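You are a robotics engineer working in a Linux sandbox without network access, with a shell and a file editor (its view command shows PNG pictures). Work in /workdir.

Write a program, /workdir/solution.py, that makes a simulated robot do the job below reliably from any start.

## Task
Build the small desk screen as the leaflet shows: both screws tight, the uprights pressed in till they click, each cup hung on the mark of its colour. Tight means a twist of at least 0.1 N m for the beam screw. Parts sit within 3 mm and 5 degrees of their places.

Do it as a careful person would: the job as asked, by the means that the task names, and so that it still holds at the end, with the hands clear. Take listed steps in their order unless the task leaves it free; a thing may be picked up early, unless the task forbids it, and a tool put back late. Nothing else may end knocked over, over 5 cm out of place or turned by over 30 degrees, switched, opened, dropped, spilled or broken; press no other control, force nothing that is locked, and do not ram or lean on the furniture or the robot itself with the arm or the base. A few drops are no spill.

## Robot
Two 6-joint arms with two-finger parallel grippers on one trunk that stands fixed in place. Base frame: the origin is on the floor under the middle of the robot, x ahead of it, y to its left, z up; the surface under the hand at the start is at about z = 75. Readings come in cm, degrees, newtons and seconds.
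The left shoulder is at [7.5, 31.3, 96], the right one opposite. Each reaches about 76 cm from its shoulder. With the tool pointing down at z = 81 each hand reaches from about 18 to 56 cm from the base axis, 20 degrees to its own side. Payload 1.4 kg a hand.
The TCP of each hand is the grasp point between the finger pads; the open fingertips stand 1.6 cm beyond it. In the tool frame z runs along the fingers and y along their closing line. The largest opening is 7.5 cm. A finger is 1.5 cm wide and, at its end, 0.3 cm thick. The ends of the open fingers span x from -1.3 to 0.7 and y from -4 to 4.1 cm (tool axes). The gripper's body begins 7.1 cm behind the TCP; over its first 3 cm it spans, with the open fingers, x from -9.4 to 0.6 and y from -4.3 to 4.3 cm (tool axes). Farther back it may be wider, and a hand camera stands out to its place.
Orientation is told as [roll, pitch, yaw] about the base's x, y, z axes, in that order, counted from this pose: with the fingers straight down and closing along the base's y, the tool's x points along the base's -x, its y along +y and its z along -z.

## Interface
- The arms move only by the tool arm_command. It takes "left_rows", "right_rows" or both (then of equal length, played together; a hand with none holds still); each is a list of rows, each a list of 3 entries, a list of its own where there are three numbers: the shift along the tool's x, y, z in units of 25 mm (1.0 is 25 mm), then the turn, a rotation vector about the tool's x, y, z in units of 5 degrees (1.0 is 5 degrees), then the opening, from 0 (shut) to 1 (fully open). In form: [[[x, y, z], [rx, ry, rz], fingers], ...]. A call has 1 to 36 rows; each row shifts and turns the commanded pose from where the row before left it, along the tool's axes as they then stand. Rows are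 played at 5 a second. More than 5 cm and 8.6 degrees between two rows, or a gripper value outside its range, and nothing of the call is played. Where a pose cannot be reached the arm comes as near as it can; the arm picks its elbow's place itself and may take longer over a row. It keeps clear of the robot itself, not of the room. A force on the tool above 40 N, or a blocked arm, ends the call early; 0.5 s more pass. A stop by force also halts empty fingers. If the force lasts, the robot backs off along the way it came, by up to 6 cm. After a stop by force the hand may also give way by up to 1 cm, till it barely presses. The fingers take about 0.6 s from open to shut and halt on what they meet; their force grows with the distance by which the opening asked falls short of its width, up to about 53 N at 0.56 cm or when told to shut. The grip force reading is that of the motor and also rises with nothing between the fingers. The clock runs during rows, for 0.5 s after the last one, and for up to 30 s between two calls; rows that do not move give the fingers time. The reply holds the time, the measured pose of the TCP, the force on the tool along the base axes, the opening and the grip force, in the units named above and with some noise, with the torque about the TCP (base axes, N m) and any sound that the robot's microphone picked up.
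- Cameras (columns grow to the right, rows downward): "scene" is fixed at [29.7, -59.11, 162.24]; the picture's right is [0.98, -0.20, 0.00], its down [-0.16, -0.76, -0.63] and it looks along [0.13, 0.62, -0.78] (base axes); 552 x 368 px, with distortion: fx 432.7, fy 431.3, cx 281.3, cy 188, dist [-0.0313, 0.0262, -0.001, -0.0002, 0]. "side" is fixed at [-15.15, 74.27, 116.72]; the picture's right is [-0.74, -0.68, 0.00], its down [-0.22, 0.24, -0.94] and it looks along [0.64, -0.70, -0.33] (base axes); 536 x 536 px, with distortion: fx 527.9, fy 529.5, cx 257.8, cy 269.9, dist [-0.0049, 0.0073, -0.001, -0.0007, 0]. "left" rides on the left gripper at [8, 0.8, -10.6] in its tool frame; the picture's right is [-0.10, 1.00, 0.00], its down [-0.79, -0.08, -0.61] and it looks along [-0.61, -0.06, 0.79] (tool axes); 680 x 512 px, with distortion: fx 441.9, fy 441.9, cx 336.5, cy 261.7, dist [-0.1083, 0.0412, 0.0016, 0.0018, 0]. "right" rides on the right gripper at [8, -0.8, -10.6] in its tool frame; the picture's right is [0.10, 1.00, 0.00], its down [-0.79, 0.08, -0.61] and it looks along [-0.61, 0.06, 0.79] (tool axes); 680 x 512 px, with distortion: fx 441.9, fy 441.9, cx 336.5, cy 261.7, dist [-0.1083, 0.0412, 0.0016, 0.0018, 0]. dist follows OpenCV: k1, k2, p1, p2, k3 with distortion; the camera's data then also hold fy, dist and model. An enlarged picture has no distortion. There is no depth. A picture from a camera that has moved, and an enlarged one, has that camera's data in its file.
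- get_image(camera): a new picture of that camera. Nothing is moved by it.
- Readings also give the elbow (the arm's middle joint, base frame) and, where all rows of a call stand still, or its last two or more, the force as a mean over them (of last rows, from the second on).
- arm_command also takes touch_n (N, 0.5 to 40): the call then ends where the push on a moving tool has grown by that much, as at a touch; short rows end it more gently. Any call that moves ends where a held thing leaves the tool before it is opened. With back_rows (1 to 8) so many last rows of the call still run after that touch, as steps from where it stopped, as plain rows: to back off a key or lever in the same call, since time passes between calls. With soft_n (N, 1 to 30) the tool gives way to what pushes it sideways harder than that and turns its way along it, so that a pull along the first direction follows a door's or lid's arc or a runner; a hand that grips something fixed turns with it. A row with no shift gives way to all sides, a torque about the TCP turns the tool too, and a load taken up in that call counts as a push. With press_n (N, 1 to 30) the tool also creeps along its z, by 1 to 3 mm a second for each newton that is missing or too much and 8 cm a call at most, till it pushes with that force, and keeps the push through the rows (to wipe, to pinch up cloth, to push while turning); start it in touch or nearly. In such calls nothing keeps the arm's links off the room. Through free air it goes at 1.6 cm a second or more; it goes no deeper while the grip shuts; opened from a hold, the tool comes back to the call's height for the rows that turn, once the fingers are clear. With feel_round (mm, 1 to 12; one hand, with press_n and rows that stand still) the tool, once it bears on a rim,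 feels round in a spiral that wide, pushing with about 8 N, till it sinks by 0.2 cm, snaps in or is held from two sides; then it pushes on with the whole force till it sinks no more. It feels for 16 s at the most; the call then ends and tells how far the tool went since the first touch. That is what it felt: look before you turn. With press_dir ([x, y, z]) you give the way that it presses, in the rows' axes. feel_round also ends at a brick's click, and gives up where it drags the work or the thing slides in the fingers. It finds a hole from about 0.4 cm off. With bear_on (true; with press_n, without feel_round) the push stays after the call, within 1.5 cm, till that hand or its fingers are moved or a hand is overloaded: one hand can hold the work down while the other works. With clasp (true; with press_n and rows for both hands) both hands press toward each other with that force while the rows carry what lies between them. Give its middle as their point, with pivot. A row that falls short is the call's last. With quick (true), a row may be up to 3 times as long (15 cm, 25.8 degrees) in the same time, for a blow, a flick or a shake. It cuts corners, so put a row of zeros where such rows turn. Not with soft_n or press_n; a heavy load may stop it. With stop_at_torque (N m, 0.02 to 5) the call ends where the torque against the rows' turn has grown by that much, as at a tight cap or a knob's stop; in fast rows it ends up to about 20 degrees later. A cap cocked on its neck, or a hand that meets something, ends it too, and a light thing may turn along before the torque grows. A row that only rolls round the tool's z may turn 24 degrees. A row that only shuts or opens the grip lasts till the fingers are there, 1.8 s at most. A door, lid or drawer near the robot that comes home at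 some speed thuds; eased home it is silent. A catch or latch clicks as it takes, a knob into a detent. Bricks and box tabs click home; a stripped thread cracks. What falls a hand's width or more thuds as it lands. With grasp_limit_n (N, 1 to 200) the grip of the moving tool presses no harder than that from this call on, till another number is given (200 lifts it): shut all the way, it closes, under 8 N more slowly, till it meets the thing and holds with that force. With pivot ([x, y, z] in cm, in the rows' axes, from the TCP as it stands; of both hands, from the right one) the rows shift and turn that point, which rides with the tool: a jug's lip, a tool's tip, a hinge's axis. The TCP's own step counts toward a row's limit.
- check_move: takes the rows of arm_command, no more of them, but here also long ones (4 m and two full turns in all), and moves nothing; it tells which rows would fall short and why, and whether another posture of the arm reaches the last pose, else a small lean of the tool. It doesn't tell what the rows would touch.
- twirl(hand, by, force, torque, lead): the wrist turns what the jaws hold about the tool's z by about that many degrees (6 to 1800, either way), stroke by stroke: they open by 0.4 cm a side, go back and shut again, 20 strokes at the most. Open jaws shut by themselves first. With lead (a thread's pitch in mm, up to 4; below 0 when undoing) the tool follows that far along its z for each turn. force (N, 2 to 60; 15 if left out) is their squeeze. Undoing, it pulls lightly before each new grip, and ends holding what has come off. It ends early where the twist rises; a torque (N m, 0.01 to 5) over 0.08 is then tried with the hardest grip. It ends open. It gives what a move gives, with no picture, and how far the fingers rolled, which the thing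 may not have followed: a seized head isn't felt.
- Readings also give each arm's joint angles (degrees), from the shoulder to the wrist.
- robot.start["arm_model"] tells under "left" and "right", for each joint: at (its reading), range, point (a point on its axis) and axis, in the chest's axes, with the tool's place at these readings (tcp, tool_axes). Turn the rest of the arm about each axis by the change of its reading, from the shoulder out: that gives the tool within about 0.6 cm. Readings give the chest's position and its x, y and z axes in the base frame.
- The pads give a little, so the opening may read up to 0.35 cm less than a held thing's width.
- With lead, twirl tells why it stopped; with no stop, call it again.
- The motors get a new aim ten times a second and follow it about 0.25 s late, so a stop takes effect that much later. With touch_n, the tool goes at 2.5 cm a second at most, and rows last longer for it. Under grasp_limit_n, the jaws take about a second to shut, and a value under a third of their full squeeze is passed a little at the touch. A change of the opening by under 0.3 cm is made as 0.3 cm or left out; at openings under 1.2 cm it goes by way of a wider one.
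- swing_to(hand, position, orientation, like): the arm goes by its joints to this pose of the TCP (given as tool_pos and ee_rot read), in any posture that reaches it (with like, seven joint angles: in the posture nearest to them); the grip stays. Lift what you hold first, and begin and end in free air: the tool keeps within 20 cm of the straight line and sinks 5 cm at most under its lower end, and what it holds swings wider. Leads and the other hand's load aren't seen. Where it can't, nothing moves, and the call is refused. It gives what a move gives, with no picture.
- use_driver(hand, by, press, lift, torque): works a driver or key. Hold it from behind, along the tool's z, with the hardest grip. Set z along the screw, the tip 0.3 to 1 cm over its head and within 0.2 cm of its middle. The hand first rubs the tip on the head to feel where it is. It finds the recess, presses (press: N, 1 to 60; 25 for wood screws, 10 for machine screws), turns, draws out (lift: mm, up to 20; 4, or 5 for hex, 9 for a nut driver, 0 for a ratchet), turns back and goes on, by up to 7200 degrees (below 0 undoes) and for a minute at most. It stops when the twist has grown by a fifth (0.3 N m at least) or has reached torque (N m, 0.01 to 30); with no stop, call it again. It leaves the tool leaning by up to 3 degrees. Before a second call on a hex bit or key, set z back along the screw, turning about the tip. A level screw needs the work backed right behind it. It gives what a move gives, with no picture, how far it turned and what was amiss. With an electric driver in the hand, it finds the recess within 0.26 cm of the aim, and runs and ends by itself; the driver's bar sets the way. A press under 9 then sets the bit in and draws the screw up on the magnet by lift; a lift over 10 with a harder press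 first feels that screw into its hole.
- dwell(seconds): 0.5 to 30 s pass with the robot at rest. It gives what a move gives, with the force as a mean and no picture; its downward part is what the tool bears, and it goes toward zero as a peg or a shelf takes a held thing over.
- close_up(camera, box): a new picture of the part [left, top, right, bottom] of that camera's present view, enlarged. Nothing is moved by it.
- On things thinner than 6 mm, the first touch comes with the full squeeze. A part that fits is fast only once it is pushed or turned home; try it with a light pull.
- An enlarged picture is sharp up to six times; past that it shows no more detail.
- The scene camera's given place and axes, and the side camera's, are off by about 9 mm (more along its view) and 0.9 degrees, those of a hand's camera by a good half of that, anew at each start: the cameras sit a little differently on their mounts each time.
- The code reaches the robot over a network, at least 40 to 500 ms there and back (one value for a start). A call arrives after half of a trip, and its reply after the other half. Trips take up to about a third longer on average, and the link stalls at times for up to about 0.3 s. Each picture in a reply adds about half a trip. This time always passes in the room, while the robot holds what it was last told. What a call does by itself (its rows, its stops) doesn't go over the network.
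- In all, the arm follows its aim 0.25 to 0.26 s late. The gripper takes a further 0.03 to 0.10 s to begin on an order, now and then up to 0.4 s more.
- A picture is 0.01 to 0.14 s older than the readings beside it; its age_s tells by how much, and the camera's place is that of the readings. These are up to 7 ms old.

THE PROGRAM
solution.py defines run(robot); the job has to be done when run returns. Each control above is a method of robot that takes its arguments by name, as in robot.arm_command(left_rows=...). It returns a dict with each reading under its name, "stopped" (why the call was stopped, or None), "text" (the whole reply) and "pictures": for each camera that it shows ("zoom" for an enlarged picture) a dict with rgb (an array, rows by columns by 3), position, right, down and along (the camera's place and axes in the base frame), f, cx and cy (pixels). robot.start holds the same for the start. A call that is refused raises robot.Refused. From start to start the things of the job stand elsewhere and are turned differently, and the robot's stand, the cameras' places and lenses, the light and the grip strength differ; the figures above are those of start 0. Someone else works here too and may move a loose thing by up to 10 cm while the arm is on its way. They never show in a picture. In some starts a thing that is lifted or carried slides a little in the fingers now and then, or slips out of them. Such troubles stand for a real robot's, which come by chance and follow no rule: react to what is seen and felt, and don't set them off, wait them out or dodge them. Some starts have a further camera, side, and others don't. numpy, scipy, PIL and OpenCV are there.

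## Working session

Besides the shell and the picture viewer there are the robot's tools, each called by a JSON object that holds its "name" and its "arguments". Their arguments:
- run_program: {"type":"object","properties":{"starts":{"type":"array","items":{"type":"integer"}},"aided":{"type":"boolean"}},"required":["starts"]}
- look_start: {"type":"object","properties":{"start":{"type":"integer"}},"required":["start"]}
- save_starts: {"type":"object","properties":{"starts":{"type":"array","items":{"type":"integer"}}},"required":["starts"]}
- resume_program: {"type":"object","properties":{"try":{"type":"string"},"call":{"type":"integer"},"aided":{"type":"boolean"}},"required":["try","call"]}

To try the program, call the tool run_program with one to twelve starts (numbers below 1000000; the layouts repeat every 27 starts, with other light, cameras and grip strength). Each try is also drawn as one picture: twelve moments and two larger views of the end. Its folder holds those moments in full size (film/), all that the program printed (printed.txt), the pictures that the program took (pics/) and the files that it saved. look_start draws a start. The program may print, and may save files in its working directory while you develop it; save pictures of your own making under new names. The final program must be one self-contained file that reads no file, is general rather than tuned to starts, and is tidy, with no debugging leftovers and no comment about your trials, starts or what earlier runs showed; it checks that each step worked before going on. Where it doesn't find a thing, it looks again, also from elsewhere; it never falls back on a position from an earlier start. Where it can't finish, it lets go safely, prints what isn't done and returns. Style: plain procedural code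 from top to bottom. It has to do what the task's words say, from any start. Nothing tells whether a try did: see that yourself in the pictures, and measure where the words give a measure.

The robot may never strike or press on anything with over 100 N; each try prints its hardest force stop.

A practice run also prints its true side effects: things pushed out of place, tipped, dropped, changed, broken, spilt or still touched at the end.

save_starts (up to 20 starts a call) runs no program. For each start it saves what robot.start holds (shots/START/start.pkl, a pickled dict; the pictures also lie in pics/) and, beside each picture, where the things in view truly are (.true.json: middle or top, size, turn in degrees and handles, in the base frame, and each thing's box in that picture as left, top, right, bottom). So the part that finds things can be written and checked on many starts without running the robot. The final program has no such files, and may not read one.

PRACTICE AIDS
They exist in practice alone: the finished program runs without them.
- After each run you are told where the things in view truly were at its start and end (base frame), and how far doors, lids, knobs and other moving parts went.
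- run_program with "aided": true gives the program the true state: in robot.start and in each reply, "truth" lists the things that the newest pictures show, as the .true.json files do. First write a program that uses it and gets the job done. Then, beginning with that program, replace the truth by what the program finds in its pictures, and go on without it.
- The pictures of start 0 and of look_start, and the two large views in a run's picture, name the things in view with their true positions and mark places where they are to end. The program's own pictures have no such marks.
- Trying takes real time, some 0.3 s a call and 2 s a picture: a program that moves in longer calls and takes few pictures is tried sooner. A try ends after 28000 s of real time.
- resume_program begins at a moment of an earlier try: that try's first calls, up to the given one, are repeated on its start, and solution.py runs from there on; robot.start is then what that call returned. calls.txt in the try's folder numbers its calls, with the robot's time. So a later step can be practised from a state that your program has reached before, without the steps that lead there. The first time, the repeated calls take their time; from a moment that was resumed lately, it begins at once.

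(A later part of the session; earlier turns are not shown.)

View /tmp/g.png

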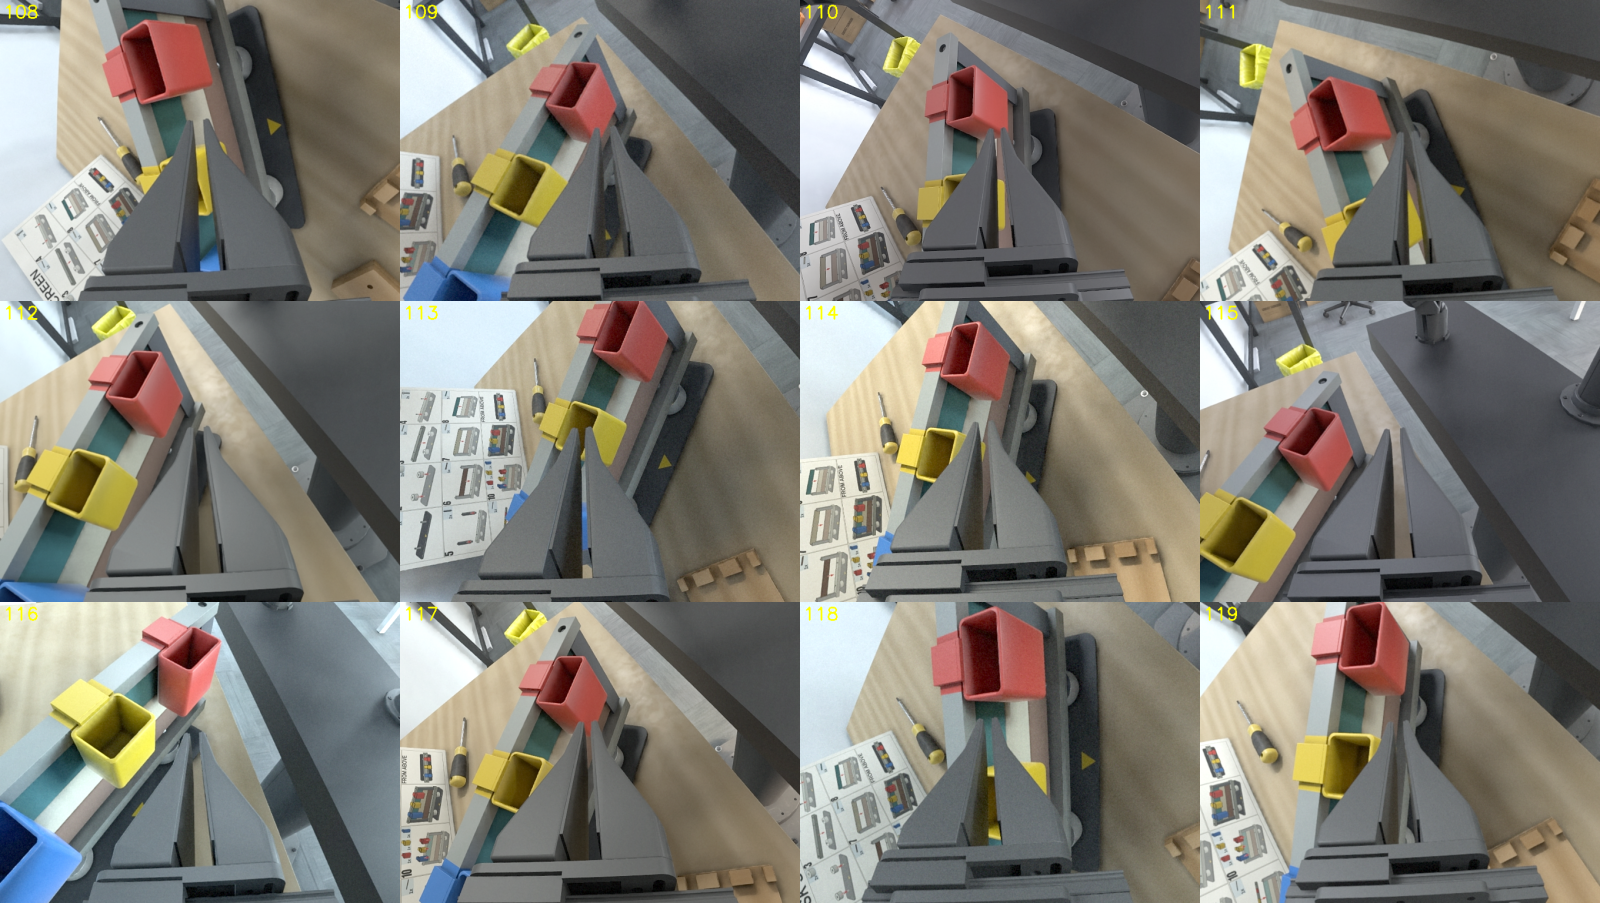

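```bash
cd /workdir; python3 - <<'E'
import numpy as np
# foot, beam, three slats, rail, pen, clip, note, two uprights, two spacers (true x, y at the end of each try)
R={108:[(39.8,2.0),(39.9,2.0),(39.9,2.0),(39.9,2.0),(39.8,1.9),(40.0,2.1),(46.4,10.6),(38.7,3.4),(31.2,-3.9),(52.5,13.8),(27.3,-9.7),(47.1,8.9),(32.6,-4.9)],
109:[(40.1,.9),(40.1,.9),(40.2,.9),(40,.8),(40,.8),(40.1,1),(47,9.1),(39.1,2.4),(31.1,-4.5),(53.2,11.9),(26.9,-10.2),(47.8,7.3),(32.4,-5.5)],
110:[(40,1.9),(40,1.9),(40,2),(40,1.8),(39.9,1.8),(40,1.9),(46.3,10.4),(38.8,3.2),(31.3,-4.1),(52.5,13.7),(27.5,-9.9),(47.2,8.8),(32.7,-4.9)],
111:[(37.9,1.9),(37.9,2),(37.9,2),(37.9,1.9),(37.9,1.9),(38,2),(43.6,11),(36.6,3.2),(29.8,-4.8),(49.4,14.8),(26.4,-10.9),(44.6,9.3),(31.2,-5.6)],
112:[(40.2,.5),(40.3,.4),(40.3,.5),(40.3,.3),(40.3,.3),(40.4,.4),(46.4,9.3),(39,1.7),(31.8,-6),(52.2,12.8),(28.3,-11.9),(47.2,7.6),(33.3,-6.6)],
113:[(39.9,1),(39.9,1),(39.9,1),(39.9,1),(39.9,1),(40,1),(46.5,9.4),(38.8,2.4),(31.2,-4.7),(52.7,12.5),(27.1,-10.5),(47.3,7.7),(32.5,-5.7)],
114:[(39.2,2.4),(39.2,2.5),(39.1,2.4),(39.2,2.4),(39.1,2.3),(39.2,2.4),(44.8,11.4),(37.8,3.6),(31,-4.3),(50.6,15.3),(27.7,-10.4),(45.8,9.9),(32.5,-5)],
115:[(41.9,1.4),(41.9,1.5),(42,1.5),(41.9,1.4),(41.8,1.4),(41.8,1.6),(48.2,10.1),(40.7,2.9),(33.2,-4.5),(54.3,13.4),(29.4,-10.4),(49.1,8.3),(34.7,-5.5)],
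116:[(40.4,.9),(40.4,.9),(40.4,.9),(40.5,.9),(40.4,.8),(40.4,1),(46.8,9.5),(39.3,2.4),(31.8,-5.1),(52.8,12.7),(27.9,-11),(47.7,7.8),(33.2,-6)],
117:[(40.9,2.1),(40.9,2.1),(40.9,2.1),(40.9,2),(40.9,2.1),(40.8,2),(47.4,10.5),(39.6,3.4),(32,-3.8),(53.5,13.7),(28.2,-9.5),(48.3,8.8),(33.5,-4.6)],
118:[(38,2.8),(37.9,2.8),(37.9,2.8),(37.9,2.7),(37.9,2.7),(38,2.8),(43.2,12.1),(36.6,4),(30.1,-4.3),(48.8,16.2),(27.1,-10.5),(44.3,10.6),(31.7,-5)],
119:[(40,.6),(40,.7),(39.9,.6),(40,.6),(39.9,.6),(40,.8),(46.1,9.6),(38.8,2),(31.6,-5.7),(51.9,13.1),(28,-11.7),(47,7.8),(33.1,-6.6)]}
for s,p in R.items():
    p=np.array(p,float); u=p[10]-p[9]; u/=np.linalg.norm(u); B=np.array([u,[-u[1],u[0]]])
    q=(p-p[0])@B.T
    want=np.array([(0,0)]*6+[(np.nan,)*2]*3+[(-17.2,0),(17.2,0),(-10,0),(10,0)])
    print(s,'frame parts worst %.1f mm'%(10*np.nanmax(np.linalg.norm(q-want,axis=1))),' cups along rail off mark (mm)',np.round(10*(q[6:9,0]-q[5,0]-[-10.5,0,10.5]),1))
E
cmp solution.py final_059.py && cmp solution.py runs/059_start119/solution.py && echo "solution.py is the tested file"; grep -n "#" solution.py | grep -v -- "-----" | cut -c1-170
```

```text
108 frame parts worst 2.2 mm  cups along rail off mark (mm) [0.2 0.6 0.3]
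109 frame parts worst 1.4 mm  cups along rail off mark (mm) [ 0.1 -1.4 -0.7]
110 frame parts worst 1.4 mm  cups along rail off mark (mm) [ 0.8 -0.2 -0.5]
111 frame parts worst 1.4 mm  cups along rail off mark (mm) [0.6 0.4 0.4]
112 frame parts worst 2.2 mm  cups along rail off mark (mm) [-0.7  0.4  0.8]
113 frame parts worst 1.0 mm  cups along rail off mark (mm) [ 0.5 -0.4 -1.4]
114 frame parts worst 1.4 mm  cups along rail off mark (mm) [ 0.6  0.4 -0.4]
115 frame parts worst 2.2 mm  cups along rail off mark (mm) [ 0.  -1.  -0.7]
116 frame parts worst 1.0 mm  cups along rail off mark (mm) [ 0.  -1.7 -0.7]
117 frame parts worst 1.4 mm  cups along rail off mark (mm) [-1.1 -0.6 -0.9]
118 frame parts worst 1.4 mm  cups along rail off mark (mm) [ 0.  -0.5 -0.1]
119 frame parts worst 2.0 mm  cups along rail off mark (mm) [-0.7 -0.3  0.1]
solution.py is the tested file
115:# An outline is a table of edge points: core point, tangent, the normals of the two faces that
116:# meet there, the rounding radius, a weight and the point's number along its edge.
514:# Each part has its origin in the middle of the face that it rests on; long parts lie along x.
515:# The screen's front is on the foot's -y side, and a cup's hook points along the cup's +y.
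618:# Where each part belongs, in the foot's axes.
643:# One Kalman filter holds the errors of both arms and the place of every thing. A place is told
644:# in the axes of the thing's carrier: the room (None), a hand, or another thing.
832:# A colour is told against the table's: log red over green, log blue over green, log brightness,
833:# then how far its hue and its brightness may stray. Sunlight makes it both brighter and warmer.
1096:# A joint moves only once its aim leads it by more than its friction. Long moves carry that lead
1097:# along; the last millimetres are made by short pulses, after which the aim returns to rest.
2082:# Pulled by one stud, the foot trails like a cart whose axle lies TRAIL behind that stud.
2194:# For each kind: the places on it where it first meets what takes it; then, for each narrow place
2195:# that it has to pass, how far above its seat that is and the miss allowed along and about its axes.
2400:# The tool leans so that its fingertips are right under the wrist, which can then roll it round the screw by itself.
```

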